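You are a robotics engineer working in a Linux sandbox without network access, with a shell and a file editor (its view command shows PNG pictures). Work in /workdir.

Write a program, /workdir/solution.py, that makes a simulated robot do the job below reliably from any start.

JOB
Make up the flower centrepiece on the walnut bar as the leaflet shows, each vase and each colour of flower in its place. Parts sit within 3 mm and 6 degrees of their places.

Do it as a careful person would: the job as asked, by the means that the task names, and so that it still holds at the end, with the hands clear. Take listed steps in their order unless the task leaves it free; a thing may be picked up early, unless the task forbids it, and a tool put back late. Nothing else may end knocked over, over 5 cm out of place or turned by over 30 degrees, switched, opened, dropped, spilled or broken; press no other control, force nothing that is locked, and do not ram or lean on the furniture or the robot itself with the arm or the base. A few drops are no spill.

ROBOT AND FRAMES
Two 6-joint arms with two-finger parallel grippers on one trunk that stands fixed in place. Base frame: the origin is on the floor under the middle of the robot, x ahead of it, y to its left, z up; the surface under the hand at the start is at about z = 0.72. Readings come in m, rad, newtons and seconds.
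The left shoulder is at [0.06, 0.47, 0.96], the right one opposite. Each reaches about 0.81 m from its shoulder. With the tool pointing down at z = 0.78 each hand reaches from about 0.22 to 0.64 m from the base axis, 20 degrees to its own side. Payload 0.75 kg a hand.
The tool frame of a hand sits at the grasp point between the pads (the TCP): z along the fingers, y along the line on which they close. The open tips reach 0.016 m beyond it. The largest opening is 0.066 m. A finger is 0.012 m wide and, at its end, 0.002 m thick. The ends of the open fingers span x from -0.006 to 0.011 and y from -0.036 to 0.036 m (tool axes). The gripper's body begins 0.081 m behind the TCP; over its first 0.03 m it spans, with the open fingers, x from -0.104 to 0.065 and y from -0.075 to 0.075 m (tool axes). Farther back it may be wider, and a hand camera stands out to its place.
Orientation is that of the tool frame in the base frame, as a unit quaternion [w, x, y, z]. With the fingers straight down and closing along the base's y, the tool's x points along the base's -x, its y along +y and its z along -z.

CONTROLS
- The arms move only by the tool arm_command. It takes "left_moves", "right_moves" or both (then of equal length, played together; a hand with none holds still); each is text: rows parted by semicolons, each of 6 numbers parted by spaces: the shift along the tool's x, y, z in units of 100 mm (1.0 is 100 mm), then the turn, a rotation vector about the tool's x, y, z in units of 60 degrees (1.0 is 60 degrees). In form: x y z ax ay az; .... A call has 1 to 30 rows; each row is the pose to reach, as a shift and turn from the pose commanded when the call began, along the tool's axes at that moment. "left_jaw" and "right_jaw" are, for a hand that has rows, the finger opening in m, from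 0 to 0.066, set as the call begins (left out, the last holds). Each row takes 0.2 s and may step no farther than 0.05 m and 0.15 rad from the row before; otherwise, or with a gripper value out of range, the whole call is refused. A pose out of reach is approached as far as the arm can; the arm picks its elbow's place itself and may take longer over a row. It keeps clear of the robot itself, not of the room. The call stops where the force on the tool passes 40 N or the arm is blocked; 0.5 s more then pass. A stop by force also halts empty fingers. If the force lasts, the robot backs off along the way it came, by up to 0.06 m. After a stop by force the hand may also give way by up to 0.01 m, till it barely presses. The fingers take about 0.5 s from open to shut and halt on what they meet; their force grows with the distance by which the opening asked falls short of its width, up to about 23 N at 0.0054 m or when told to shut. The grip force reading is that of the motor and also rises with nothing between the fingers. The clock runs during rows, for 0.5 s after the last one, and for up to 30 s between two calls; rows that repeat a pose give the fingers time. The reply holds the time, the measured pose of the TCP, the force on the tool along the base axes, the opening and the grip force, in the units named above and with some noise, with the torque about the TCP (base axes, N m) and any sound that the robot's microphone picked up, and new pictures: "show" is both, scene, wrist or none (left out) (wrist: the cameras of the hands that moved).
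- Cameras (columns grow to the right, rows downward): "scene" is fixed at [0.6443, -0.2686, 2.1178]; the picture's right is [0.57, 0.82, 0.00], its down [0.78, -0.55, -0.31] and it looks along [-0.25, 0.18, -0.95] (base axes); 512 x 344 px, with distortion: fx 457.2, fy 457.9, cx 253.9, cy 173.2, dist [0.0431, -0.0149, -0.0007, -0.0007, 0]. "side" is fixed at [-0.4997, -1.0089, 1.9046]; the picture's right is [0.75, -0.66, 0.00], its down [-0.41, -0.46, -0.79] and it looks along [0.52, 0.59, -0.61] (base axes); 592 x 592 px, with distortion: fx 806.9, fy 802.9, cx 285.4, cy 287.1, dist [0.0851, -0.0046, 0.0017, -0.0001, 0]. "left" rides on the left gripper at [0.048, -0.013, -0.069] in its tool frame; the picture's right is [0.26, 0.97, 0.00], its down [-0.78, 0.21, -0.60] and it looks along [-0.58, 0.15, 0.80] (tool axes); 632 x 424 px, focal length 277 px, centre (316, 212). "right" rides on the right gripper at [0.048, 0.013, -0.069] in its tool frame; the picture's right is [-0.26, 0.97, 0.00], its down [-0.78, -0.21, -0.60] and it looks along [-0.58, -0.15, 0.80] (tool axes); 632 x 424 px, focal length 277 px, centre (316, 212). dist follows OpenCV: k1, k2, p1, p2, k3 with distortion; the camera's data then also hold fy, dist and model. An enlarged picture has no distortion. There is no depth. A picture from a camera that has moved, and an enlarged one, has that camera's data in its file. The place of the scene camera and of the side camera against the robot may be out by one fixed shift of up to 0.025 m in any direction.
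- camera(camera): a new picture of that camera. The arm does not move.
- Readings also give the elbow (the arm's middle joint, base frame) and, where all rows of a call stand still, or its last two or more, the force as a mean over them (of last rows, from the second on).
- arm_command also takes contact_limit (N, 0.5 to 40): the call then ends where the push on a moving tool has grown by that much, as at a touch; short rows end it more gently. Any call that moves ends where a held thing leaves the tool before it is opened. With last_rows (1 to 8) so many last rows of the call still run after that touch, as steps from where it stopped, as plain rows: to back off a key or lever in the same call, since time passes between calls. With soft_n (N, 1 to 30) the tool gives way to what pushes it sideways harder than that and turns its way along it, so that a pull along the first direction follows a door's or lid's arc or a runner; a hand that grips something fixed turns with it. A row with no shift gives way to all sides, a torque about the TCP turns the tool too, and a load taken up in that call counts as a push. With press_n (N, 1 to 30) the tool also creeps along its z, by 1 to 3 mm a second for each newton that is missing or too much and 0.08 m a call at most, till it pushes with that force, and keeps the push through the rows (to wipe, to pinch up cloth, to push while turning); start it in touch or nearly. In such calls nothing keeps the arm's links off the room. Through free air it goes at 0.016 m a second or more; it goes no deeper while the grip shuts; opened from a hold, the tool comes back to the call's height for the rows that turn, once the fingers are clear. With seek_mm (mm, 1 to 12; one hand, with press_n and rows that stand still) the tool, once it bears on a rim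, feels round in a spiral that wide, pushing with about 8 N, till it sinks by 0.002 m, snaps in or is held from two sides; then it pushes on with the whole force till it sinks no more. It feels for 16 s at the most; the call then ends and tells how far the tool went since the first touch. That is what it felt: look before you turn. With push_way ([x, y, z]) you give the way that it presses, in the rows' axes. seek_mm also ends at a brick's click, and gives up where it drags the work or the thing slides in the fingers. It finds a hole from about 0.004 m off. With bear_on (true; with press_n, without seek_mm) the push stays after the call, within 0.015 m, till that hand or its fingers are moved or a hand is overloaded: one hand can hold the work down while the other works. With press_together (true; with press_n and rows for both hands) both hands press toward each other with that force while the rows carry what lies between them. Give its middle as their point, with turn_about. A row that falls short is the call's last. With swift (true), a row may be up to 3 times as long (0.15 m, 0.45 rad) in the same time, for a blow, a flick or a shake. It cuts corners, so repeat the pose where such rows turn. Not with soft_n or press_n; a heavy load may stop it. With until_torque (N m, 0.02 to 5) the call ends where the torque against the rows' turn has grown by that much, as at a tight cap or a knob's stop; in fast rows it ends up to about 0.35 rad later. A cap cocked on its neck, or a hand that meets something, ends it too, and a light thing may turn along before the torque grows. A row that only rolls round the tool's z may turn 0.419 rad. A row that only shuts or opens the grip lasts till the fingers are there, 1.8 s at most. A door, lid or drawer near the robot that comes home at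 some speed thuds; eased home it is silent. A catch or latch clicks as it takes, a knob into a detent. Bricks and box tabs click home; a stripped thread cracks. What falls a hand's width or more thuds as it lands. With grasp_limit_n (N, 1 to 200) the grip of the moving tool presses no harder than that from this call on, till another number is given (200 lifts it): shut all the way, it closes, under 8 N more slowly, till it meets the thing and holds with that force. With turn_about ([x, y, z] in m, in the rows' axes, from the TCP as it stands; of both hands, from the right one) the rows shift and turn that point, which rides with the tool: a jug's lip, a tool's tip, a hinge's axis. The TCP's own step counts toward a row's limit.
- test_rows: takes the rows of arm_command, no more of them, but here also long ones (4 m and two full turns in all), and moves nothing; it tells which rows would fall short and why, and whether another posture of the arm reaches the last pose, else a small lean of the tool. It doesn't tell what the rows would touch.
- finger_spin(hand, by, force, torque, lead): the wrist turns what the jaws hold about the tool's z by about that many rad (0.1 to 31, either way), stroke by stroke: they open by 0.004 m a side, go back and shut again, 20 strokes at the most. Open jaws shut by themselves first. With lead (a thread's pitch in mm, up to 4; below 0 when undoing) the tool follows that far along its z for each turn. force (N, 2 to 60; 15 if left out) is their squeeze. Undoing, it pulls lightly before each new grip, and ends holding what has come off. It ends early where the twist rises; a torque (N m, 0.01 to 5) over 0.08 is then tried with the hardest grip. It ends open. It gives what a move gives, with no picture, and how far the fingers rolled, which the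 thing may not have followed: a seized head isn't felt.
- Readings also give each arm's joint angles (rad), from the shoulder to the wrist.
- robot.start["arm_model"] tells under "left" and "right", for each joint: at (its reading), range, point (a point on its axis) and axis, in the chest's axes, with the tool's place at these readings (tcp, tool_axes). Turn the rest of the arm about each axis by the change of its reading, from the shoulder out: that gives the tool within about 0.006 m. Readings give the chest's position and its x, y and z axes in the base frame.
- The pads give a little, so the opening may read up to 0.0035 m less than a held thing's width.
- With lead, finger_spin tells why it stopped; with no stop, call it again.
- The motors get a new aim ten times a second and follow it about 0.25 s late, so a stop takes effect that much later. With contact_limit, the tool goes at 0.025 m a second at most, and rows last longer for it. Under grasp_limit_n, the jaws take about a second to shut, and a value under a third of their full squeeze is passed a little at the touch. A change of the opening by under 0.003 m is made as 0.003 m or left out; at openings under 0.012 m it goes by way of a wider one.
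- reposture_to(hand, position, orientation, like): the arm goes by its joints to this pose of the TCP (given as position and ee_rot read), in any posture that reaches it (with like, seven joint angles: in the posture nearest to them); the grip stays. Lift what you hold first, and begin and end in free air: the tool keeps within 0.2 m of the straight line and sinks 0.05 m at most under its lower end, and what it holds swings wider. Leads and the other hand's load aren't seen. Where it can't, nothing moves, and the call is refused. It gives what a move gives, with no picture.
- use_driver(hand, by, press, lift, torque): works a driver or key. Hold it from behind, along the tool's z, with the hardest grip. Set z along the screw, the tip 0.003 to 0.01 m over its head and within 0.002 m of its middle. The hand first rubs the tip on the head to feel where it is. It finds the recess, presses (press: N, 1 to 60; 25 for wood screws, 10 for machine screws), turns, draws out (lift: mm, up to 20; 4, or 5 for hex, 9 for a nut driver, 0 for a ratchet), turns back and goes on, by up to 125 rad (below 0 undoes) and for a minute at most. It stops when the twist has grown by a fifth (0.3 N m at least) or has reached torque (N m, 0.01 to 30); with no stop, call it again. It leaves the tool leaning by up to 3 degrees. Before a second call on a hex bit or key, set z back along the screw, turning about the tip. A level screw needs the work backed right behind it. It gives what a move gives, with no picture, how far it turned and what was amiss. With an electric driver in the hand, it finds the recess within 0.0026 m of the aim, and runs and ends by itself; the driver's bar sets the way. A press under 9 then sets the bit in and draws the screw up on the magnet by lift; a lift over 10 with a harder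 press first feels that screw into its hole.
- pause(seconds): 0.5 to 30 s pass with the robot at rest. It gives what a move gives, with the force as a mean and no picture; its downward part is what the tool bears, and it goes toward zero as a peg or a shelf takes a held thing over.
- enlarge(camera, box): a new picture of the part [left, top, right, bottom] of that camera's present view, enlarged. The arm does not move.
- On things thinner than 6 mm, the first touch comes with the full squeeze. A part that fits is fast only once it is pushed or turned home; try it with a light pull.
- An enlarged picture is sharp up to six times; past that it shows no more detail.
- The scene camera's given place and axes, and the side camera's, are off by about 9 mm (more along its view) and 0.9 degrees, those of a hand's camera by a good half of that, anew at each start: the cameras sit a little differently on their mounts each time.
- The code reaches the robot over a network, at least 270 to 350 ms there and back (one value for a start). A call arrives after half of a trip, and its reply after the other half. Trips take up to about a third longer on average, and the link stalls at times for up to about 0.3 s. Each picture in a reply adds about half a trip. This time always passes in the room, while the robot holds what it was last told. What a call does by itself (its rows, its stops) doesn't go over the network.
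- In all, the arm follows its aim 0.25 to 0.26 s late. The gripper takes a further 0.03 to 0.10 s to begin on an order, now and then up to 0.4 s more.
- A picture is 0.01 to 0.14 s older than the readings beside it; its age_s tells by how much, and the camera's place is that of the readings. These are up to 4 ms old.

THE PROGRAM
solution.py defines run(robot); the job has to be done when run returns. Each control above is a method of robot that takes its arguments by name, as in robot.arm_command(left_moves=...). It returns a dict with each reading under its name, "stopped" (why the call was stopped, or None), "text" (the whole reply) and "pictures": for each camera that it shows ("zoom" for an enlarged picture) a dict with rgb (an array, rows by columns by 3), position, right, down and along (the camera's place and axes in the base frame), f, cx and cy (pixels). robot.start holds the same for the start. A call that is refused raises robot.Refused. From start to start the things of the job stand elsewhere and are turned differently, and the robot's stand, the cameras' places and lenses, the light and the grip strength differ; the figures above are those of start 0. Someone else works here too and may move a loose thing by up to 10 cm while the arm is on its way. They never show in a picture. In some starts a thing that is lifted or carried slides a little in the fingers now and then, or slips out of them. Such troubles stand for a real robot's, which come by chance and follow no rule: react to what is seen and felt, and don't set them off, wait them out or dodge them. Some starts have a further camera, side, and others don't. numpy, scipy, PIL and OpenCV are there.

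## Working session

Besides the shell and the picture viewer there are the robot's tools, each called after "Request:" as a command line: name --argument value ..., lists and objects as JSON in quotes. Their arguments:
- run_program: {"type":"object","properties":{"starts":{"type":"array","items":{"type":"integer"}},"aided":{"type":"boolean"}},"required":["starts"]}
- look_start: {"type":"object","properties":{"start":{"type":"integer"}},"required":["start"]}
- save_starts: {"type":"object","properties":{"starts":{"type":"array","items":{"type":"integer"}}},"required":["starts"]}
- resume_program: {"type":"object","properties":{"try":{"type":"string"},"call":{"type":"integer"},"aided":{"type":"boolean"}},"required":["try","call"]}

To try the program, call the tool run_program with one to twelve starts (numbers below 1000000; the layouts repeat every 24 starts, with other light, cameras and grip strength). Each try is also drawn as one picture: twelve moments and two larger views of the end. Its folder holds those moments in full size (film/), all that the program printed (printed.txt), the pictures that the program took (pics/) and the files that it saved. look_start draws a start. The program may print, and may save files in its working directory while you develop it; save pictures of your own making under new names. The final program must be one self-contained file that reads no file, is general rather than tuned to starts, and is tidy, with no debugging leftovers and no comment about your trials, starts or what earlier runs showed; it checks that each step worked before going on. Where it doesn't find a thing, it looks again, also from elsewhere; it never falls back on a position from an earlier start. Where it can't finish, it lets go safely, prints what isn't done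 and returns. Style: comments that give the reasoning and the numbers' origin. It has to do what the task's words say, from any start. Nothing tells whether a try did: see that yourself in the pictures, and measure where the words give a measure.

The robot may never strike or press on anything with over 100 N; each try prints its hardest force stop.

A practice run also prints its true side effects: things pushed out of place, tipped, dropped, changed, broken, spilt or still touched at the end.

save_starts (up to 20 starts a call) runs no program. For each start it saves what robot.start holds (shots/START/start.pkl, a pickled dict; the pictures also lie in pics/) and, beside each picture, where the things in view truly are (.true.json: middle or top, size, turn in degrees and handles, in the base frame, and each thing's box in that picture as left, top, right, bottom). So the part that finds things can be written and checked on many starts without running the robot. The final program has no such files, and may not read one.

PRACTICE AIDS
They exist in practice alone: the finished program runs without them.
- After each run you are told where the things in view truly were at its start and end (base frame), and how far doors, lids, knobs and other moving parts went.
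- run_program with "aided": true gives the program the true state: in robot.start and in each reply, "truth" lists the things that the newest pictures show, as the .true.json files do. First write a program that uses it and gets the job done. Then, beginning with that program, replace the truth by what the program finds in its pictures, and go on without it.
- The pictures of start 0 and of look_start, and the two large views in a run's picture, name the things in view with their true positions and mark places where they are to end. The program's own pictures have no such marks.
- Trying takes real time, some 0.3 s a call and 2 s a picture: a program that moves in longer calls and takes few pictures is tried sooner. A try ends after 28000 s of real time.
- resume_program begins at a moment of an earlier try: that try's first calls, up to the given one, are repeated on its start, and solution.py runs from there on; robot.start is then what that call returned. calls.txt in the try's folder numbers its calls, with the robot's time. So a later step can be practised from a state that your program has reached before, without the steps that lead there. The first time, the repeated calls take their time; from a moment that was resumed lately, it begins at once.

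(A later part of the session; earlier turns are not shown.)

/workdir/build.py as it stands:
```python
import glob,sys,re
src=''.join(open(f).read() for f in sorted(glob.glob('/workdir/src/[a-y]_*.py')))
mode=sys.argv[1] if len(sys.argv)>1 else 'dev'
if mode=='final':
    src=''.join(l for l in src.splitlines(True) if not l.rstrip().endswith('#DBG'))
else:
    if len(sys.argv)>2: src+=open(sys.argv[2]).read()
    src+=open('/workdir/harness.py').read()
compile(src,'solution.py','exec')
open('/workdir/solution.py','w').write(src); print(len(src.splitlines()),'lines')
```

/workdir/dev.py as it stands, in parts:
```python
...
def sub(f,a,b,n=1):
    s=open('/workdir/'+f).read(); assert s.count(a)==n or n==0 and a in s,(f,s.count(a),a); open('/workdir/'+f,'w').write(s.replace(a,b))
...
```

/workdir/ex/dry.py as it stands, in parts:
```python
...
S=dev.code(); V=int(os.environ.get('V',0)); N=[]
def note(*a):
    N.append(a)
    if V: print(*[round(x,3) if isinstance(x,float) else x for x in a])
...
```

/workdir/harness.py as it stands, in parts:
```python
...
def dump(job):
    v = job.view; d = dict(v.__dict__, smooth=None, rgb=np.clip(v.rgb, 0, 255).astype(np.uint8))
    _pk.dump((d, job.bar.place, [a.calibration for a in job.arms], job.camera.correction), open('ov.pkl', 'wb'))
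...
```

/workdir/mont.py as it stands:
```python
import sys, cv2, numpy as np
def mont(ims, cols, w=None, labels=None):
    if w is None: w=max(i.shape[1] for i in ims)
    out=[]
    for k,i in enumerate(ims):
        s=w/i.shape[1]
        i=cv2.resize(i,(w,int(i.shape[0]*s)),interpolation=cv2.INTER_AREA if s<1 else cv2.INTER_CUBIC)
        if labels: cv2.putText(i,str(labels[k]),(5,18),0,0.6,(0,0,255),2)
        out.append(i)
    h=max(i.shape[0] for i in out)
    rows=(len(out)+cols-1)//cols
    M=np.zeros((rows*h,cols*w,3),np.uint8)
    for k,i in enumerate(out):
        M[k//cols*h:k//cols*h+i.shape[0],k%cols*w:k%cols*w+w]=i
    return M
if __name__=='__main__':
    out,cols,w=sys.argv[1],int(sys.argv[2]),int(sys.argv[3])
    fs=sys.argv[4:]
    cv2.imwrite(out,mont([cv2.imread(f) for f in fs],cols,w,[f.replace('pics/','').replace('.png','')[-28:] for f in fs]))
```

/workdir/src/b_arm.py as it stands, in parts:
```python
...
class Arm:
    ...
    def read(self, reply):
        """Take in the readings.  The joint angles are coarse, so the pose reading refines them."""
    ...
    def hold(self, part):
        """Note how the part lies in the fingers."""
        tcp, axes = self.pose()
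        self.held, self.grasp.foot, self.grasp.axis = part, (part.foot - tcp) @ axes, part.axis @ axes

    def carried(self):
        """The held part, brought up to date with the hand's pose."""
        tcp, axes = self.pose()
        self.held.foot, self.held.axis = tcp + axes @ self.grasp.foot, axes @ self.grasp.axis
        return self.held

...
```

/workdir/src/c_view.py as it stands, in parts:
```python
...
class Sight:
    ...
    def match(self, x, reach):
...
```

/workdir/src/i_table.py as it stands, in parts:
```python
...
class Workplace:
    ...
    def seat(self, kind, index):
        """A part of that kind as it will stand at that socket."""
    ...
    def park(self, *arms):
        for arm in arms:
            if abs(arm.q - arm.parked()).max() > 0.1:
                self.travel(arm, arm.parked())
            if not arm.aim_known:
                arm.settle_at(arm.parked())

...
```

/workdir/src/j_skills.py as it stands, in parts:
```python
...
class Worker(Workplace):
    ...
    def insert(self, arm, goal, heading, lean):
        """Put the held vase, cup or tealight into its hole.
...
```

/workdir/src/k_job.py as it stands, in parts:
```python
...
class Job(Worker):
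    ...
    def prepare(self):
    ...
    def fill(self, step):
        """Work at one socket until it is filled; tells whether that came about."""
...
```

```bash
cd /workdir && cat src/k_job.py harness.py dev.py ex/dry.py ex/sum.py ex/t8.py ex/t9.py
```

```text
# ------------------------------------------------------------------------------------- the job

# The leaflet's steps: the kind of part, its colour, and the sockets that it goes to.
STEPS = [("tall", None, (1, 3, 5)), ("short", None, (0, 2, 4, 6)), ("cup", None, (7, 8, 9)),
         ("tealight", None, (7, 8, 9)), ("flower", "red", (3, 1, 5)), ("flower", "yellow", (0, 6)),
         ("flower", "white", (2, 4))]
Option = collections.namedtuple("Option", "merit grasp heading lean")


class Job(Worker):
    def __init__(self, robot):
        super().__init__(robot)
        self.table = None  # an outline within which there surely is table
        self.blame = collections.Counter()  # for the part at hand: what has been tried in vain
        self.trying = None

    def prepare(self):
        for arm in self.arms:
            arm.settle_at(arm.parked())
        bar = spot_bar(self.camera.look())
        if bar is None:
            raise Setback("the bar is not to be seen")
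        self.bar = calibrate(self.arms, bar)
        self.camera.calibrate(self.bar)
        self.survey()
        # The table's edges are not known, but it surely lies between the things that stand on it.
        corners = [self.bar.top + self.bar.axes @ (BAR_HALF * [x, y, 0]) for x in (-1, 1) for y in (-1, 1)]
        feet = [part.foot + part.radius * out for part in self.parts for out in ring(8)]
        self.table = cv2.convexHull(np.array(corners + feet, np.float32)[:, :2].copy())

    def holder(self):
        return next((arm for arm in self.arms if arm.held), None)

    def survey(self):
        """Look at the table from above with both arms out of the way."""
        self.park(*self.arms)
        known = [part for part in self.parts if part.place is not None] + [arm.held for arm in self.arms if arm.held]
        loose = [part.top for part in self.parts if part not in known]
        for points in [loose + [self.bar.top]] * bool(loose) + [None]:
            view = self.camera.overview(self.bar, points)
            self.block = spot_block(view, self.bar) or self.block
            self.leaflet = self.leaflet or spot_leaflet(view, self.bar)
            self.parts = known + spot_parts(view, self.bar, self.block, known)
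            if len(self.parts) == 20:
                break
        note("survey", points is None, len(self.parts), dict(collections.Counter(p.colour or p.kind for p in self.parts if p.place is None)))  #DBG
        self.view = view  #DBG

    def options(self, part, grasps, leaving, *without):
        """The ways of taking a part, or of leaving it there, the best first."""
        holder = self.holder()
        if holder and part is holder.held:
            return [Option(1.0, grasp, None, 0.0) for grasp in grasps if grasp is holder.grasp]
        solids = self.things(part, holder and holder.held, *without)
        lean = 0.0
        if leaving and part.place is not None:
            lean, depth = LEAN[part.kind], LOWERED[part.kind]
            part = part.at(part.foot + (part.sunk - depth) * UP, part.axis)
            part.sunk = depth
        found = []
        for grasp in grasps:
            # Leaning inward needs less reach, but the part drops in less surely.
            for sign, worth in ((1, 1.0), (-1, 0.6))[:1 + bool(lean)]:
                merit, heading = grasp.best_heading(part, grasp.release if leaving else grasp.opening, solids, sign * lean)
                if merit > 0:
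                    worth *= grasp.worth * 0.75 ** self.blame[grasp.name]
                    found.append(Option(worth * merit, grasp, heading, sign * lean))
                if merit > 0.6:
                    break
        return sorted(found, key=lambda option: -option.merit)

    def grasps(self, kind):
        """The grasps to be had at once: the one that a hand has on the part, or else all."""
        holder = self.holder()
        return [holder.grasp] if holder else [grasp for arm in self.arms for grasp in grasps_for(arm, kind)]

    def pair_up(self, parts, leavings):
        """The best part to take with a grasp that also suits one of the ways of leaving it."""
        best = (0, None, None, None)
        for leaving in leavings:
            for part in parts:
                if leaving.merit > best[0] + 0.03:
                    for taking in self.options(part, [leaving.grasp], False):
                        merit = min(leaving.merit, taking.merit + 0.1)
                        if merit > best[0]:
                            best = (merit, part, taking, leaving)
        return best

    def free_spots(self, part):
        """Places on the table that both arms reach, the roomiest and nearest first."""
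        spots = grid(*workplace(self.bar, 0.01), [TABLE])
        spots = spots[[cv2.pointPolygonTest(self.table, tuple(spot[:2]), True) > 0.004 for spot in spots]]
        room = nearest(self.things(), spots + 0.008 * UP) - part.radius
        far = np.max([norm((spots - arm.shoulder)[:, :2]) for arm in self.arms], 0)
        merit = np.where(room > 0.012, np.minimum(room, 0.045) - 0.3 * far, -np.inf)
        while merit.max() > -np.inf:
            spot = spots[merit.argmax()]
            yield Part(part.kind, spot)
            merit[norm(spots - spot) < 0.025] = -np.inf

    def by_table(self, parts, leavings):
        """A first leg to a place on the table from where one of the leavings can be reached."""
        best = (0, None, None, None, None)
        for spot in itertools.islice(self.free_spots(parts[0]), 8):
            second = self.pair_up([spot], leavings)[0]
            if second > best[0]:
                first = self.pair_up(parts, self.options(spot, self.grasps(spot.kind), True))
                if min(first[0], second) > best[0]:
                    best = (min(first[0], second),) + first[1:] + (spot,)
            if best[0] > 0.8 * min(leavings[0].merit, 0.8):
                break
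        return best

    def meeting(self, giving, taking):
        """Where between the arms, and with which heading of the giver, a flower is best passed."""
        best, solids = (0, None, None), self.things(giving.arm.held)
        for spot in grid([0.36, 0.44, 0.29], [0], [0.80, 0.86]):
            flower = Part("flower", spot)
            if nearest(solids, part_points(flower)).min() > 0.025:
                merit, heading = giving.best_heading(flower, giving.release, solids)
                if merit > best[0]:
                    giver = arm_solids(giving.arm, giving.arm.solve(*giving.pose(spot, heading)), giving.release)
                    merit = min(merit, taking.best_heading(flower, taking.opening, solids + giver)[0])
                    best = max(best, (merit, spot, heading), key=lambda m: m[0])
            if best[0] > 0.6:
                break
        return best

    def by_hand(self, parts, leavings):
        """A first grasp on a flower, from which the other hand can take it for one of the leavings."""
        pairs = [(min(leaving.merit, taking.merit + 0.1), part, taking, leaving)
                 for part in parts for taking in self.options(part, self.grasps("flower"), False)
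                 for leaving in leavings if taking.grasp.arm is not leaving.grasp.arm
                 and abs(taking.grasp.height - leaving.grasp.height) > 0.025]
        best, met = (0, None, None, None, None, None), {}
        for merit, part, taking, leaving in sorted(pairs, key=lambda p: -p[0]):
            key = taking.grasp.name, leaving.grasp.name
            if merit > best[0] + 0.05 and key not in met and len(met) < 16:
                met[key], spot, heading = self.meeting(taking.grasp, leaving.grasp)
                if met[key] > 0 and min(merit, met[key] + 0.1) > best[0]:
                    best = (min(merit, met[key] + 0.1), part, taking, leaving, spot, heading)
        return best

    def advance(self, kind, colour, index):
        """One move toward filling that socket: take a part, pass it on, or put it in."""
        snap("advance", self, kind, colour, index)  #DBG
        goal, holder = self.seat(kind, index), self.holder()
        alike = [part for part in self.parts if (part.kind, part.colour) == (kind, colour)]
        askew = [part for part in alike if part.place == index]
        parts = [holder.held] if holder else askew or [part for part in alike if part.place is None]
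        if not parts:
            raise Setback("no %s is to be seen" % kind)
        leavings = self.options(goal, [grasp for arm in self.arms for grasp in grasps_for(arm, kind)], True, *askew)
        direct = self.pair_up(parts, self.options(goal, [holder.grasp], True) if holder else leavings)
        relay = (0,)
        if leavings and direct[0] < 0.6 * leavings[0].merit:
            relay = (self.by_hand if kind == "flower" else self.by_table)(parts, leavings)
        plan = direct if direct[0] >= 0.7 ** (1 + self.blame["relay"]) * relay[0] else relay
        merit, part, taking, leaving = plan[:4]
        note("=== plan", kind, colour, index, "held" if holder else "free", leavings and leavings[0].merit, "direct", direct[0], "relay", relay[0])  #DBG
        if merit == 0:
            raise Setback("no way to bring a %s to socket %d" % (kind, index))
        self.trying = taking.grasp.name
        if not holder:
            self.take(part, taking.grasp, taking.heading)
        elif plan is direct:
            self.put_in(holder, goal, leaving)
        else:
            if kind == "flower":
                self.hand_over(holder, *plan[4:], leaving.grasp)
            else:
                self.stand_down(holder, plan[4], leaving.heading)
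            self.blame["relay"] += 1

    def put_in(self, arm, goal, leaving):
        part = arm.held
        if part.kind == "flower":
            self.plant(arm, goal, leaving.heading)
        else:
            self.insert(arm, goal, leaving.heading, leaving.lean)
        self.let_go(arm)
        part.place, part.sunk = goal.place, goal.sunk
        self.set_bar(self.bar)
        if not self.judge(part, self.both_views(arm, goal)):
            part.seated = True
        if not part.seated:
            raise Setback("the %s does not sit right" % part.kind)

    def to_do(self):
        done = [(part.kind, part.place) for part in self.parts if part.seated]
        return [(kind, colour, index) for kind, colour, places in STEPS for index in places if (kind, index) not in done]

    def recover(self):
        """Forget a part that has left the fingers; the next survey looks for it."""
        for arm in self.arms:
            if arm.held and not self.fits(arm):
                if not self.other(arm).held:
                    self.parts.remove(arm.held)
                arm.held = None

    def fill(self, step):
        """Work at one socket until it is filled; tells whether that came about."""
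        self.blame.clear()
        setbacks, upset = 0, False
        for _ in range(40):
            try:
                if upset or not self.holder():
                    self.survey()
                upset, self.trying = False, None
                self.advance(*step)
            except Replan:
                note("REPLAN")  #DBG
            except (Setback, self.robot.Refused) as setback:
                note("SETBACK", setback)  #DBG
                self.blame[self.trying] += 1
                self.recover()
                setbacks, upset = setbacks + 1, True
            if step not in self.to_do() or setbacks > 5:
                break
        return step not in self.to_do()


def run(robot):
    job = Job(robot)
    job.prepare()
    dump(job)  #DBG
    while job.to_do() and job.fill(job.to_do()[0]):
        pass
    job.park(*job.arms)
    print("left", len(job.to_do()))


# ---- development harness (not part of the final program) ----
import pickle as _pk, time as _tm, traceback as _tb
np.set_printoptions(precision=4, suppress=True, linewidth=200)
_S = {'n': 0, 'f': None, 't': 0, 'pics': {}, 'snaps': None}
def note(*a):
    s = '[%d %.0fs] ' % (_S['n'], _S['t']) + ' '.join(('%.4f' % x if isinstance(x, float) else str(x)) for x in a)
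    if _S['f']: _S['f'].write(s + '\n'); _S['f'].flush()
    else: print(s)
def _pack(r):
    d = dict(r); d['pictures'] = {c: dict(p, rgb=cv2.imencode('.png', np.asarray(p['rgb']), [cv2.IMWRITE_PNG_COMPRESSION, 1])[1]) for c, p in (r.get('pictures') or {}).items()}
    return d
class _Logged:
    def __init__(s, robot):
        s.r = robot; s.start = robot.start; s.Refused = robot.Refused; s.f = open('log.pkl', 'wb'); _pk.dump(('start', {}, _pack(s.start)), s.f)
    def __getattr__(s, name):
        def call(**k):
            _S['n'] += 1
            try: r = getattr(s.r, name)(**k)
            except s.Refused as e:
                _pk.dump((name, k, {'refused': str(e)}), s.f); s.f.flush(); note('REFUSED', name, e); raise
            _S['pics'].update({id(p['rgb']): (_S['n'], c, p['rgb'].shape) for c, p in (r.get('pictures') or {}).items()})
            _S['t'] = r.get('time', _S['t']); _pk.dump((name, k, _pack(r)), s.f); s.f.flush(); return r
        return call
_run = run
def run(robot):
    _S['f'] = open('notes.txt', 'w'); _S['snaps'] = open('snaps.pkl', 'wb'); t0 = _tm.time()
    try: _run(_Logged(robot))
    except Exception:
        note(_tb.format_exc()); print('CRASH', _tb.format_exc()[-300:])
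    note('END real %.0f s cpu %.0f s' % (_tm.time() - t0, _tm.process_time()))
def dump(job):
    v = job.view; d = dict(v.__dict__, smooth=None, rgb=np.clip(v.rgb, 0, 255).astype(np.uint8))
    _pk.dump((d, job.bar.place, [a.calibration for a in job.arms], job.camera.correction), open('ov.pkl', 'wb'))
import io as _io
class _Out(_pk.Pickler):
    def persistent_id(s, o):
        if isinstance(o, type) and globals().get(o.__name__) is o and o.__module__ not in ('builtins',) and not o.__module__.startswith(('scipy', 'numpy')): return ('cls', o.__name__)
        if isinstance(o, _Logged): return ('robot',)
        if isinstance(o, np.ndarray) and o.ndim == 3 and o.size > 50000:
            k = _S['pics'].get(id(o))
            return ('img',) + (k[:2] if k and o.dtype == np.uint8 else (None, None))
class _In(_pk.Unpickler):
    robot = None; images = None
    def persistent_load(s, k):
        if k[0] == 'cls': return globals()[k[1]]
        if k[0] == 'robot': return s.robot
        return s.images(*k[1:]) if s.images and k[1] is not None else np.zeros((424, 632, 3), np.uint8)
def snap(tag, *a):
    if not _S['snaps']: return
    b = _io.BytesIO(); _Out(b).dump(a); _pk.dump((_S['n'], tag, b.getvalue()), _S['snaps']); _S['snaps'].flush()
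def unsnap(b, robot=None, images=None):
    u = _In(_io.BytesIO(b)); u.robot, u.images = robot, images; return u.load()
"""offline helpers: S=code() current sources; log(run); replay(run, upto)"""
import glob,pickle,cv2,numpy as np,types,sys,os
from mont import mont
def code(path=None,extra=None):
    src=open(path).read() if path else ''.join(open(f).read() for f in sorted(glob.glob('/workdir/src/[a-y]_*.py')))+(open(extra).read() if extra else '')+open('/workdir/harness.py').read()
    m=types.ModuleType('sol'); sys.modules['sol']=m; open('/tmp/sol_%d.py'%os.getpid(),'w').write(src); exec(compile(src,'/tmp/sol_%d.py'%os.getpid(),'exec'),m.__dict__); return m
def rundir(r): return sorted(glob.glob(f'/workdir/runs/*{r}'))[-1]
def log(r):
    out=[]; f=open(rundir(r)+'/log.pkl','rb')
    while True:
        try: out.append(pickle.load(f))
        except Exception: return out
def unpack(r):
    d=dict(r); d['pictures']={c:dict(p,rgb=cv2.imdecode(p['rgb'],1)) for c,p in r.get('pictures',{}).items()}; return d
class Halt(BaseException): pass
class Replay:
    class Refused(Exception): pass
    def __init__(s,L,S,upto=10**9): s.L=L; s.i=0; s.start=unpack(L[0][2]); s.upto=upto; s.S=S
    def __getattr__(s,name):
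        def call(**k):
            if s.i>=s.upto or s.i+1>=len(s.L): raise Halt()
            s.i+=1; n,a,r=s.L[s.i]; s.S._S['n']=s.i
            if n!=name: print('DIVERGED at',s.i,n,name); raise Halt()
            if 'refused' in r: raise s.Refused(r['refused'])
            return unpack(r)
        return call
def save(ims,cols,w=None,f='/workdir/v/m.png',labels=None):
    cv2.imwrite(f,mont([np.ascontiguousarray(np.clip(i,0,255).astype(np.uint8)[:,:,::-1]) for i in ims],cols,w,labels))
def draw(sight,x,im=None,k=1):
    view,thing=sight.model(x); im=cv2.resize(view.rgb,None,fx=k,fy=k,interpolation=cv2.INTER_CUBIC) if im is None else im
    px=view.project(thing.outline(view.eye).points); good=np.zeros(len(px),bool); good[np.where(sight.used)[0][abs(sight.misses(x))<1]]=True
    for p,g in zip(px[sight.shown],good[sight.shown]): cv2.circle(im,tuple(np.round((p+.5)*k-.5).astype(int)),max(1,k//2),(0,255,0) if g else (255,0,255),-1)
    return im
def snaps(r):
    out=[]; f=open(rundir(r)+'/snaps.pkl','rb')
    while True:
        try: out.append(pickle.load(f))
        except Exception: return out
def restore(S,L,b):
    a=S.unsnap(b,None,lambda n,c:cv2.imdecode(L[n][2]['pictures'][c]['rgb'],1))
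    for p in a[0].parts+[x for x in a if isinstance(x,S.Part)]:
        p.radius,p.height,p.mouth,p.chamfer=S.SHAPES[p.kind]; p.__dict__.setdefault('seated',p.place is not None)
    for x in a:
        for v in (x if isinstance(x,list) else [x]):
            if isinstance(v,S.View): v.smooth=cv2.GaussianBlur(v.rgb.astype(np.float32),(0,0),.7)
    return a
def sub(f,a,b,n=1):
    s=open('/workdir/'+f).read(); assert s.count(a)==n or n==0 and a in s,(f,s.count(a),a); open('/workdir/'+f,'w').write(s.replace(a,b))
def crops(S,part,views,Z,size=(600,460),raw=False):
    sights,x=S._S['last']; ims=[]
    for i,v in enumerate(views):
        k=4; im=cv2.resize(v.rgb,None,fx=k,fy=k,interpolation=cv2.INTER_CUBIC)
        if not raw:
            for sg in sights[i::len(views)]: im=draw(sg,x,im,k)
        c=v.project(part.foot+part.axis*(part.height+part.sunk)/2)*k; h=Z*v.scale(part.middle)*k/2; g=size[1]/2/h
        im=cv2.warpAffine(im,np.array([[g,0,size[0]/2-g*c[0]],[0,g,size[1]/2-g*c[1]]]),size,flags=cv2.INTER_AREA)
        ims.append(im[::-1,::-1] if v.axes[2,1]>0 else im)
    return ims
"""planner + travel dry run on saved overviews (no robot)"""
import sys; sys.path.insert(0,'/workdir')
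import dev,numpy as np,pickle,glob,cv2,time,os,traceback
S=dev.code(); V=int(os.environ.get('V',0)); N=[]
def note(*a):
    N.append(a)
    if V: print(*[round(x,3) if isinstance(x,float) else x for x in a])
S.note=note
class R: Refused=KeyError
def send(s,aims,jaw=None,**k):
    if jaw is not None: s.jaw=s.width=jaw
def follow(s,path,free=True,jaw=None):
    s.joints=path[-1]-s.calibration[:6]; S.rows+=len(path); send(s,0,jaw)
S.Arm.follow=follow; S.Arm.send=send; S.Arm.look=lambda *a:None; S.rows=0
S.Job.locate=S.Job.check_grip=lambda *a:None
def fits(arm): arm.width=arm.grasp.thickness; return True
def judge(s,p,v):
    g=s.seat(p.kind,p.place); p.foot,p.axis,p.seated=g.foot,S.unit(S.UP+1.5*(g.axis-S.UP)),True; return True
S.Job.fits=staticmethod(fits); S.Job.judge=judge
def layout(n):
    fs=[f for f in sorted(glob.glob('/workdir/runs/*/ov.pkl')) if int(f.split('start')[1].split('/')[0])%24==n]
    if not fs: return None
    d,b,cal,_=pickle.load(open(fs[-1],'rb')); v=S.View.__new__(S.View); v.__dict__=d; v.smooth=cv2.GaussianBlur(v.rgb.astype(np.float32),(0,0),.7)
    r=R(); r.start=dev.log(fs[-1].split('/')[-2])[0][2]; J=S.Job(r)
    for a,c in zip(J.arms,cal): a.calibration=c; a.joints=a.parked()-c[:6]; a.settle_at=lambda q:None
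    J.camera.look=lambda *a:None; J.camera.calibrate=lambda b:None; J.camera.overview=lambda *a:v; J.find_bar=lambda:None
    S.spot_bar=lambda *a:S.Bar(*b); S.calibrate=lambda a,b:b
    J.prepare(); J.survey=lambda:J.park(*J.arms); return J
if __name__=='__main__':
  for n in map(int,sys.argv[1:]):
    S.rows=0; J=layout(n); t=time.time(); out=[]
    if J is None: continue
    while J.to_do():
        step=J.to_do()[0]; N.clear(); ok=J.fill(step)
        sb=['{%s}'%a[1] for a in N if a[0]=='SETBACK']
        if not ok:
            out.append('\n   %s%d FAIL %s'%(step[0][:2],step[2],sb[0]))
            p=[a.held for a in J.arms if a.held] or [p for p in J.parts if (p.kind,p.colour,p.place)==(step[0],step[1],None)]
            for a in J.arms: a.held=None; a.joints=a.parked()-a.calibration[:6]
            if not p: break
            p=p[0]; p.place=step[2]; judge(J,p,0); J.set_bar(J.bar); continue
        pl=[a for a in N if a[0]=='=== plan']; ins=[a for a in N if a[0]=='insert'][-1]; worst=min(a[3] for a in N if a[0]=='way')
        g=J.arms[ins[3]=='right'].grasp.name
        out.append('%s%d:%s%s%d%s%s%s%s'%(step[0][:2],step[2],'>'*sum(a[0]=='stood' for a in N)+'h'*sum(a[0]=='hand over' for a in N),ins[3][0].upper(),10*pl[-1][7],'-'*(ins[4]<0),'s'*(step[0]=='flower' and g[1]<.1),'!'*(worst<-.003),''.join(sb)))
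    print(n,J.bar.place.round(2),'%ds %d rows'%(time.time()-t,S.rows),' '.join(out),flush=True)
import sys,glob,re
for d in sorted(glob.glob('/workdir/runs/%s*'%sys.argv[1])):
    o=[]; t=open(d+'/notes.txt').read().splitlines()
    for l in t:
        m=re.match(r'\[(\d+) (\d+)s\] (.*)',l)
        if not m: continue
        n,x=m[1],m[3]; w=x.split()
        if w[0]=='inserted': o.append('%s%s'%(w[1][:2],w[2])+('x%d@%s'%(int(w[3])+1,n) if w[3]!='0' else ''))
        elif w[0]=='stood': o.append('>')
        elif w[0]=='hand': o.append('H')
        elif w[0]=='SETBACK': o.append('{%s@%s}'%(x[8:70],n))
        elif w[0]=='Traceback': o.append('CRASH '+t[-3][:80])
        elif w[0]=='END' and w[1]!='real':
            v=[float(f) for f in re.findall(r'-?\d+\.\d*',x)]
            if max(abs(v[0]),abs(v[1]),abs(v[2]))>1.5+2*(w[1]=='flower') or max(abs(v[3]),abs(v[4]))>2.5 or v[5]<.6: o.append('(%s)'%' '.join('%g'%round(f,1) for f in v))
        elif w[0]=='END': o.append('| %ss sim, %s real'%(m[2],w[2]))
    print(d.split('_')[-1],' '.join(o))


_follow = Arm.follow
def run(robot):
    job = Job(robot)
    job.prepare()
    dump(job)
    def follow(arm, path, free=True, **k):
        r = _follow(arm, path, free, **k)
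        if not free and arm.held and arm.held.kind == "tealight" and len(path) > 12:
            part = arm.carried()
            views = [arm.look(), job.other(arm).look(part.foot, 0.09)]
            job.measure(part, views, [0.002] * 3 + [0.03] * 2, False)
        return r
    Arm.follow = follow
    for step in [("cup", None, 7), ("cup", None, 8), ("tealight", None, 7), ("tealight", None, 8)]:
        for _ in range(3):
            if step in job.to_do():
                try:
                    job.advance(*step)
                except Setback as e:
                    note("SETBACK", e)
                    job.recover()
                job.survey()


def run(robot):
    job = Job(robot)
    job.prepare()
    dump(job)
    for step in [("tall", None, 1), ("short", None, 4), ("flower", "red", 1), ("flower", "white", 4)]:
        for _ in range(3):
            if step in job.to_do():
                try:
                    job.advance(*step)
                except Setback as e:
                    note("SETBACK", e)
                    job.recover()
                job.survey()
    r = robot.camera(camera="scene")
    note("truth", [t for t in r["truth"] if t["centre"][2] > 0.8 or t["tilt"] > 4])
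```

```bash
cd /workdir && python3 - <<'E'
import dev
dev.sub('ex/dry.py',"'-'*(ins[4]<0),'s'*(step[0]=='flower' and g[1]<.1),'!'*(worst<-.003)","'-'*bool(ins[4]<0),'s'*bool(step[0]=='flower' and g[1]<.1),'!'*bool(worst<-.003)")
open('ex/sum.py','w').write('''import sys,glob,re,math
for d in sorted(glob.glob('/workdir/runs/%s*'%sys.argv[1])):
    o=[]; t=open(d+'/notes.txt').read().splitlines()
    for l in t:
        m=re.match(r'\\[(\\d+) (\\d+)s\\] (.*)',l)
        if not m: continue
        n,x=m[1],m[3]; w=x.split()
        if w[0]=='inserted': o.append('%s%s'%(w[1][:2],w[2])+('x%d@%s'%(int(w[3])+1,n) if w[3]!='0' else ''))
        elif w[0]=='stood': o.append('>')
        elif w[0]=='hand': o.append('H')
        elif w[0]=='REPLAN': o.append('R@'+n)
        elif w[0]=='NB': o.append('<%s@%s>'%(x[3:60],n))
        elif w[0]=='SETBACK': o.append('{%s@%s}'%(x[8:70],n))
        elif w[0]=='Traceback': o.append('CRASH '+t[-3][:80])
        elif w[0]=='END' and w[1]!='real':
            v=[float(f) for f in re.findall(r'-?\\d+\\.\\d*',x)]; tilt=math.hypot(v[3],v[4])
            if w[1]=='flower': o.append('%.1fd'%tilt)
            if max(abs(v[0]),abs(v[1]),abs(v[2]))>1.5+.5*(w[1]=='flower') or tilt>2.5+3*(w[1]=='flower') or v[5]<.6: o.append('(%s@%s)'%(' '.join('%g'%round(f,1) for f in v),n))
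        elif w[0]=='END': o.append('| %ss sim, %s real'%(m[2],w[2]))
    print(d.split('_')[-1],' '.join(o))
''')
E
(OMP_NUM_THREADS=1 timeout 550 python3 ex/dry.py 3 7 > /tmp/a.txt 2>&1 &) ; OMP_NUM_THREADS=1 timeout 550 python3 ex/dry.py 20 1 2>&1 | tail -20; sleep 5; cat /tmp/a.txt
```

```text
20 [ 0.44 -0.02 -1.62] 163s 7993 rows ta1:L10 ta3:L9 ta5:>R10 sh0:L9 sh2:L6 sh4:>R7 sh6:>R9 cu7:L8 cu8:R8 cu9:R8 
   te7 FAIL {the tealight would not go in} 
   te8 FAIL {the tealight would not go in} 
   te9 FAIL {the tealight would not go in} fl3:R10 fl1:hL9 fl5:R10 fl0:hL9 fl6:R10 fl2:R4s fl4:R5s
1 [ 0.6  -0.08 -1.65] 105s 8765 rows ta1:L5 ta3:>R7 ta5:>R9 sh0:L5 sh2:>R1 sh4:>R5 sh6:>R8 cu7:L5 cu8:R6 cu9:R8 
   te7 FAIL {the tealight would not go in} 
   te8 FAIL {the tealight would not go in} 
   te9 FAIL {the tealight would not go in} fl3:R9 fl1:hL3s fl5:R10 fl0:hL7 fl6:R9 fl2:R3s fl4:R4s
3 [ 0.49 -0.05 -1.52] 144s 8260 rows ta1:L10 ta3:L6 ta5:>R10 sh0:L9 sh2:L5 sh4:>R7 sh6:>R9 cu7:L8 cu8:R8 cu9:R8 
   te7 FAIL {the tealight would not go in} 
   te8 FAIL {the tealight would not go in} 
   te9 FAIL {the tealight would not go in} fl3:R10 fl1:R9 fl5:R10 fl0:hL9 fl6:R10 fl2:R4s fl4:R5s
7 [ 0.59 -0.03 -1.76] 103s 8546 rows ta1:L6 ta3:L4 ta5:>R9 sh0:L6 sh2:L4 sh4:>R4 sh6:>R9 cu7:L6 cu8:R6 cu9:R8 
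   te7 FAIL {the tealight would not go in} 
   te8 FAIL {the tealight would not go in} 
   te9 FAIL {the tealight would not go in} fl3:R8 fl1:hL9 fl5:R10 fl0:hL7 fl6:R9 fl2:hL3s! fl4:R4s
```

```bash
cd /workdir && python3 - <<'E'
import dev
dev.sub('ex/dry.py',"S.Job.locate=S.Job.check_grip=lambda *a:None","""S.Job.locate=lambda *a:None
def cg(s,arm,socket=None):
    p=arm.carried()
    if p.kind=='tealight' and p.sunk: p.foot=s.seat(p.kind,socket).foot; arm.hold(p)
S.Job.check_grip=cg""")
open('ex/t9.py','w').write('''

def run(robot):
    job = Job(robot)
    job.prepare()
    dump(job)
    def truth():
        r = robot.camera(camera="scene")
        note("NB truth", [(t["name"][:3], t["tilt"]) for t in r["truth"] if "flower" in t["name"] and t["centre"][2] > 0.803])
    for step in [("tall", None, 1), ("short", None, 4), ("short", None, 0), ("flower", "red", 1), ("flower", "yellow", 0), ("flower", "white", 4), ("cup", None, 7), ("tealight", None, 7), ("cup", None, 8), ("tealight", None, 8)]:
        job.fill(step)
        if step[0] == "flower":
            job.park(*job.arms)
            truth()
    job.park(*job.arms)
    truth()
''')
E
python3 - <<'E'
import sys; sys.path.insert(0,'/workdir')
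import dev,glob
r=sorted(glob.glob('/workdir/runs/019*'))[0]
print([l for l in open(r+'/notes.txt') if 'truth' in l][0][:700])
E
python3 build.py dev ex/t9.py
```

```text
[229 498s] truth [{'name': 'chrysanthemum', 'centre': [0.465, -0.071, 0.811], 'size': [0.042, 0.042, 0.134], 'yaw': -45.0, 'tilt': 8, 'foot_top_z': [0.74, 0.881]}, {'name': 'chrysanthemum', 'centre': [0.473, 0.084, 0.841], 'size': [0.042, 0.042, 0.134], 'yaw': 17.0, 'tilt': 8, 'foot_top_z': [0.77, 0.911]}]

1964 lines
```

```bash
cd /workdir && sed -i 's/(t\["name"\]\[:3\], t\["tilt"\]) for t in r\["truth"\] if "flower" in t\["name"\] and/t["tilt"] for t in r["truth"] if "chrys" in t["name"] and/' ex/t9.py && python3 build.py dev ex/t9.py
```

```text
1964 lines
```

Request:
run_program --starts '[3,20,7,12]' --aided true

```text
start 3: the program ran to its end; ended at 1662 s after 747 calls; force stops 0; side effects: none; picture: runs/020_start3/film.png
truly, at the start (base frame, m): walnut bar middle [0.492, -0.057, 0.735], turned -87.0 degrees; short bud vase middle [0.498, 0.377, 0.757], turned -110.0 degrees; chrysanthemum middle [0.384, -0.323, 0.795], turned -91.0 degrees; tall bud vase middle [0.616, 0.325, 0.772], turned -107.0 degrees; chrysanthemum middle [0.44, -0.382, 0.795], turned -91.0 degrees; short bud vase middle [0.417, 0.343, 0.757], turned -100.0 degrees; chrysanthemum middle [0.327, -0.323, 0.795], turned -91.0 degrees; tall bud vase middle [0.467, 0.263, 0.772], turned -74.0 degrees; chrysanthemum middle [0.326, -0.381, 0.795], turned -91.0 degrees; short bud vase middle [0.547, 0.313, 0.757], turned -89.0 degrees; chrysanthemum middle [0.497, -0.383, 0.795], turned -91.0 degrees; tall bud vase middle [0.525, 0.219, 0.772], turned -83.0 degrees; chrysanthemum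 middle [0.498, -0.325, 0.795], turned -91.0 degrees; short bud vase middle [0.398, 0.236, 0.757], turned -83.0 degrees; chrysanthemum middle [0.383, -0.381, 0.795], turned -91.0 degrees; candle cup middle [0.383, 0.07, 0.737], turned -83.0 degrees
truly, at the end (base frame, m): walnut bar middle [0.493, -0.058, 0.735], turned -87.0 degrees; short bud vase middle [0.498, 0.377, 0.757], turned -110.0 degrees; chrysanthemum middle [0.383, -0.324, 0.795], turned -91.0 degrees; tall bud vase middle [0.616, 0.325, 0.772], turned -107.0 degrees; chrysanthemum middle [0.44, -0.383, 0.795], turned -91.0 degrees; short bud vase middle [0.417, 0.343, 0.757], turned -100.0 degrees; chrysanthemum middle [0.326, -0.323, 0.795], turned -91.0 degrees; tall bud vase middle [0.515, 0.048, 0.784], turned -49.0 degrees; chrysanthemum middle [0.326, -0.381, 0.795], turned -91.0 degrees; short bud vase middle [0.523, -0.108, 0.769], turned 56.0 degrees; chrysanthemum middle [0.525, -0.112, 0.811], turned -50.0 degrees; tall bud vase middle [0.525, 0.219, 0.772], turned -83.0 degrees; chrysanthemum middle [0.52, 0.048, 0.841], turned -44.0 degrees; short bud vase middle [0.513, 0.1, 0.769], turned -164.0 degrees; chrysanthemum middle [0.518, 0.102, 0.811], turned -93.0 degrees; candle cup middle [0.467, -0.058, 0.749], turned -102.0 degrees

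start 20: the program ran to its end; ended at 1654 s after 774 calls; force stops 0; side effects: none; picture: runs/020_start20/film.png
truly, at the start (base frame, m): walnut bar middle [0.438, -0.023, 0.735], turned -93.0 degrees; short bud vase middle [0.371, 0.274, 0.757], turned -67.0 degrees; chrysanthemum middle [0.352, -0.319, 0.795], turned -94.0 degrees; tall bud vase middle [0.597, 0.356, 0.772], turned -63.0 degrees; chrysanthemum middle [0.405, -0.381, 0.795], turned -94.0 degrees; short bud vase middle [0.469, 0.408, 0.757], turned -73.0 degrees; chrysanthemum middle [0.295, -0.316, 0.795], turned -94.0 degrees; tall bud vase middle [0.568, 0.307, 0.772], turned -78.0 degrees; chrysanthemum middle [0.292, -0.374, 0.795], turned -94.0 degrees; short bud vase middle [0.512, 0.287, 0.757], turned -97.0 degrees; chrysanthemum middle [0.462, -0.385, 0.795], turned -94.0 degrees; tall bud vase middle [0.539, 0.205, 0.772], turned -110.0 degrees; chrysanthemum middle [0.466, -0.327, 0.795], turned -94.0 degrees; short bud vase middle [0.464, 0.216, 0.757], turned -115.0 degrees; chrysanthemum middle [0.349, -0.377, 0.795], turned -94.0 degrees; candle cup middle [0.316, -0.001, 0.737], turned -98.0 degrees
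truly, at the end (base frame, m): walnut bar middle [0.438, -0.024, 0.735], turned -93.0 degrees; short bud vase middle [0.371, 0.274, 0.757], turned -67.0 degrees; chrysanthemum middle [0.479, 0.132, 0.811], turned 70.0 degrees; tall bud vase middle [0.597, 0.356, 0.772], turned -63.0 degrees; chrysanthemum middle [0.405, -0.381, 0.795], turned -94.0 degrees; short bud vase middle [0.469, 0.408, 0.757], turned -73.0 degrees; chrysanthemum middle [0.467, -0.078, 0.811], turned 5.0 degrees; tall bud vase middle [0.568, 0.307, 0.772], turned -78.0 degrees; chrysanthemum middle [0.292, -0.374, 0.795], turned -94.0 degrees; short bud vase middle [0.474, 0.131, 0.769], turned -176.0 degrees; chrysanthemum middle [0.462, -0.385, 0.795], turned -94.0 degrees; tall bud vase middle [0.47, 0.079, 0.784], turned -125.0 degrees; chrysanthemum middle [0.475, 0.078, 0.841], turned -17.0 degrees; short bud vase middle [0.463, -0.078, 0.769], turned 173.0 degrees; chrysanthemum middle [0.349, -0.378, 0.795], turned -94.0 degrees; candle cup middle [0.417, 0.081, 0.749], turned -3.0 degrees

start 7: the program ran to its end; ended at 1773 s after 880 calls; force stops 0; side effects: none; picture: runs/020_start7/film.png
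truly, at the start (base frame, m): walnut bar middle [0.585, -0.029, 0.735], turned -101.0 degrees; short bud vase middle [0.668, 0.313, 0.757], turned -114.0 degrees; chrysanthemum middle [0.507, -0.327, 0.795], turned -119.0 degrees; tall bud vase middle [0.747, 0.308, 0.772], turned -116.0 degrees; chrysanthemum middle [0.529, -0.405, 0.795], turned -119.0 degrees; short bud vase middle [0.553, 0.38, 0.757], turned -107.0 degrees; chrysanthemum middle [0.457, -0.299, 0.795], turned -119.0 degrees; tall bud vase middle [0.53, 0.272, 0.772], turned -88.0 degrees; chrysanthemum middle [0.429, -0.35, 0.795], turned -119.0 degrees; short bud vase middle [0.634, 0.244, 0.757], turned -94.0 degrees; chrysanthemum middle [0.579, -0.432, 0.795], turned -119.0 degrees; tall bud vase middle [0.632, 0.197, 0.772], turned -113.0 degrees; chrysanthemum middle [0.607, -0.381, 0.795], turned -119.0 degrees; short bud vase middle [0.5, 0.205, 0.757], turned -84.0 degrees; chrysanthemum middle [0.479, -0.378, 0.795], turned -119.0 degrees; candle cup middle [0.426, 0.015, 0.737], turned -84.0 degrees
truly, at the end (base frame, m): walnut bar middle [0.588, -0.028, 0.735], turned -101.0 degrees; short bud vase middle [0.668, 0.313, 0.757], turned -114.0 degrees; chrysanthemum middle [0.508, -0.327, 0.795], turned -119.0 degrees; tall bud vase middle [0.747, 0.308, 0.772], turned -116.0 degrees; chrysanthemum middle [0.638, 0.064, 0.841], turned -49.0 degrees; short bud vase middle [0.645, 0.12, 0.769], turned -84.0 degrees; chrysanthemum middle [0.457, -0.299, 0.795], turned -119.0 degrees; tall bud vase middle [0.53, 0.272, 0.772], turned -88.0 degrees; chrysanthemum middle [0.429, -0.35, 0.795], turned -119.0 degrees; short bud vase middle [0.634, 0.244, 0.757], turned -94.0 degrees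; chrysanthemum middle [0.61, -0.085, 0.811], turned -148.0 degrees; tall bud vase middle [0.635, 0.069, 0.784], turned -165.0 degrees; chrysanthemum middle [0.607, -0.382, 0.795], turned -119.0 degrees; short bud vase middle [0.604, -0.084, 0.769], turned 100.0 degrees; chrysanthemum middle [0.648, 0.115, 0.811], turned -89.0 degrees; candle cup middle [0.426, 0.015, 0.737], turned -84.0 degrees

start 12: the program ran to its end; ended at 1319 s after 654 calls; force stops 0; side effects: none; picture: runs/020_start12/film.png
truly, at the start (base frame, m): walnut bar middle [0.502, -0.041, 0.735], turned -98.0 degrees; short bud vase middle [0.448, 0.365, 0.757], turned -94.0 degrees; chrysanthemum middle [0.32, -0.316, 0.795], turned -82.0 degrees; tall bud vase middle [0.402, 0.277, 0.772], turned -72.0 degrees; chrysanthemum middle [0.385, -0.366, 0.795], turned -82.0 degrees; short bud vase middle [0.336, 0.366, 0.757], turned -90.0 degrees; chrysanthemum middle [0.264, -0.324, 0.795], turned -82.0 degrees; tall bud vase middle [0.459, 0.267, 0.772], turned -73.0 degrees; chrysanthemum middle [0.272, -0.382, 0.795], turned -82.0 degrees; short bud vase middle [0.57, 0.239, 0.757], turned -108.0 degrees; chrysanthemum middle [0.441, -0.357, 0.795], turned -82.0 degrees; tall bud vase middle [0.513, 0.221, 0.772], turned -85.0 degrees; chrysanthemum middle [0.433, -0.3, 0.795], turned -82.0 degrees; short bud vase middle [0.414, 0.204, 0.757], turned -109.0 degrees; chrysanthemum middle [0.328, -0.374, 0.795], turned -82.0 degrees; candle cup middle [0.285, 0.032, 0.737], turned -119.0 degrees
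truly, at the end (base frame, m): walnut bar middle [0.502, -0.041, 0.735], turned -98.0 degrees; short bud vase middle [0.448, 0.365, 0.757], turned -94.0 degrees; chrysanthemum middle [0.555, 0.112, 0.811], turned 77.0 degrees; tall bud vase middle [0.402, 0.277, 0.772], turned -72.0 degrees; chrysanthemum middle [0.385, -0.366, 0.795], turned -82.0 degrees; short bud vase middle [0.523, -0.097, 0.769], turned -10.0 degrees; chrysanthemum middle [0.264, -0.324, 0.795], turned -82.0 degrees; tall bud vase middle [0.544, 0.058, 0.784], turned -8.0 degrees; chrysanthemum middle [0.272, -0.382, 0.795], turned -82.0 degrees; short bud vase middle [0.57, 0.239, 0.757], turned -108.0 degrees; chrysanthemum middle [0.528, -0.097, 0.811], turned -22.0 degrees; tall bud vase middle [0.513, 0.221, 0.772], turned -85.0 degrees; chrysanthemum middle [0.548, 0.055, 0.841], turned 33.0 degrees; short bud vase middle [0.551, 0.11, 0.769], turned 173.0 degrees; chrysanthemum middle [0.328, -0.374, 0.795], turned -82.0 degrees; candle cup middle [0.476, -0.037, 0.749], turned 150.0 degrees
```

```bash
cd /workdir && python3 ex/sum.py 020 && grep -h "truth" runs/020*/notes.txt
```

```text
start12 ta1 > R@161 sh4 R@212 sh0 fl1 5.2d <truth [5]@286> H fl0 4.5d <truth [5, 5]@348> fl4 8.5d (-3.1 2.6 0.4 5.8 -6.2 0.9@401) {the flower does not sit right@401} fl4 3.5d <truth [5, 3, 5]@449> cu7 (-0 0.9 -0.1 1.2 -2.7 0.6@495) te7x4@564 cu8 te8 <truth [6, 4, 7]@654> | 1319s sim, 814 real
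start20 ta1 R@117 sh4 sh0 fl1 8.6d (0.8 -4.9 0.8 -1.8 8.4 0.9@230) {the flower does not sit right@230} fl1 8.3d (1.7 4.7 0.4 -7 -4.4 0.9@277) {the flower does not sit right@277} fl1 2.9d <truth [3]@320> H fl0 3.7d <truth [4, 3]@385> fl4 8.6d (0.6 -4.8 0.6 -0.4 8.6 0.9@429) {the flower does not sit right@429} fl4 8.4d (4.2 -2.2 0.7 -6.7 5.1 0.9@482) {the flower does not sit right@482} fl4 8.6d (0.5 -5 0.5 -0.3 8.6 1@525) {the flower does not sit right@525} fl4 2.7d <truth [5, 3, 3]@583> {the cup is not where it was@590} {the cup is not where it was@598} cu7 {the tealight is not where it was@652} te7 cu8 (0.1 1.5 -0.3 -0.3 -3.5 0.6@727) te8x2@766 <truth [7, 3, 4]@774> | 1654s sim, 954 real
start3 ta1 > sh4 sh0 fl1 8.3d (1.5 -4.4 0.7 -0.1 8.3 0.9@251) {the flower does not sit right@251} fl1 7.8d (-3.3 -2.7 0.7 4.6 6.3 0.9@292) {the flower does not sit right@292} fl1 6.1d (1.2 -2.3 0.7 -0.2 6.1 0.9@332) {the flower does not sit right@332} fl1 8.8d (1 4.8 0.7 -5.7 -6.7 0.9@369) {the flower does not sit right@369} R@392 fl1 2.8d <truth [3]@422> H fl0 4.7d <truth [3, 5]@493> fl4 8.2d (-0.3 -4.8 0.5 -0.7 8.2 0.9@530) {the flower does not sit right@530} fl4 3.4d <truth [4, 3, 5]@576> cu7 te7 {the cup is not where it was@666} cu8 te8 <truth [7, 3, 5]@747> | 1661s sim, 934 real
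start7 R@89 ta1 > R@193 sh4 sh0 H fl1 4.4d <truth [4]@340> H fl0 8.7d (4.9 1 0.3 -6.3 -6 0.9@400) {the flower does not sit right@400} fl0 5.1d <truth [5, 5]@450> fl4 8.2d (-3.6 -2.1 0.9 6.5 5 0.9@491) {the flower does not sit right@491} fl4 5.7d (-0.6 -1.7 0.5 0.4 5.7 0.9@541) {the flower does not sit right@541} fl4 8.3d (-4.1 -0.6 0.7 8.2 1.3 0.9@584) {the flower does not sit right@584} fl4 3.8d <truth [6, 4, 7]@628> cu7 (1 -0.4 0.7 3 -0.7 0.6@672) te7x3@746 cu8x2@825 (-0.7 1.2 -0.1 0.8 -3 0.6@830) te8 <truth [8, 5, 9]@880> | 1772s sim, 1037 real
[286 606s] NB truth [5]
[348 730s] NB truth [5, 5]
[449 914s] NB truth [5, 3, 5]
[654 1319s] NB truth [6, 4, 7]
[320 691s] NB truth [3]
[385 826s] NB truth [4, 3]
[583 1203s] NB truth [5, 3, 3]
[774 1654s] NB truth [7, 3, 4]
[422 952s] NB truth [3]
[493 1104s] NB truth [3, 5]
[576 1280s] NB truth [4, 3, 5]
[747 1661s] NB truth [7, 3, 5]
[340 704s] NB truth [4]
[450 938s] NB truth [5, 5]
[628 1301s] NB truth [6, 4, 7]
[880 1772s] NB truth [8, 5, 9]
```

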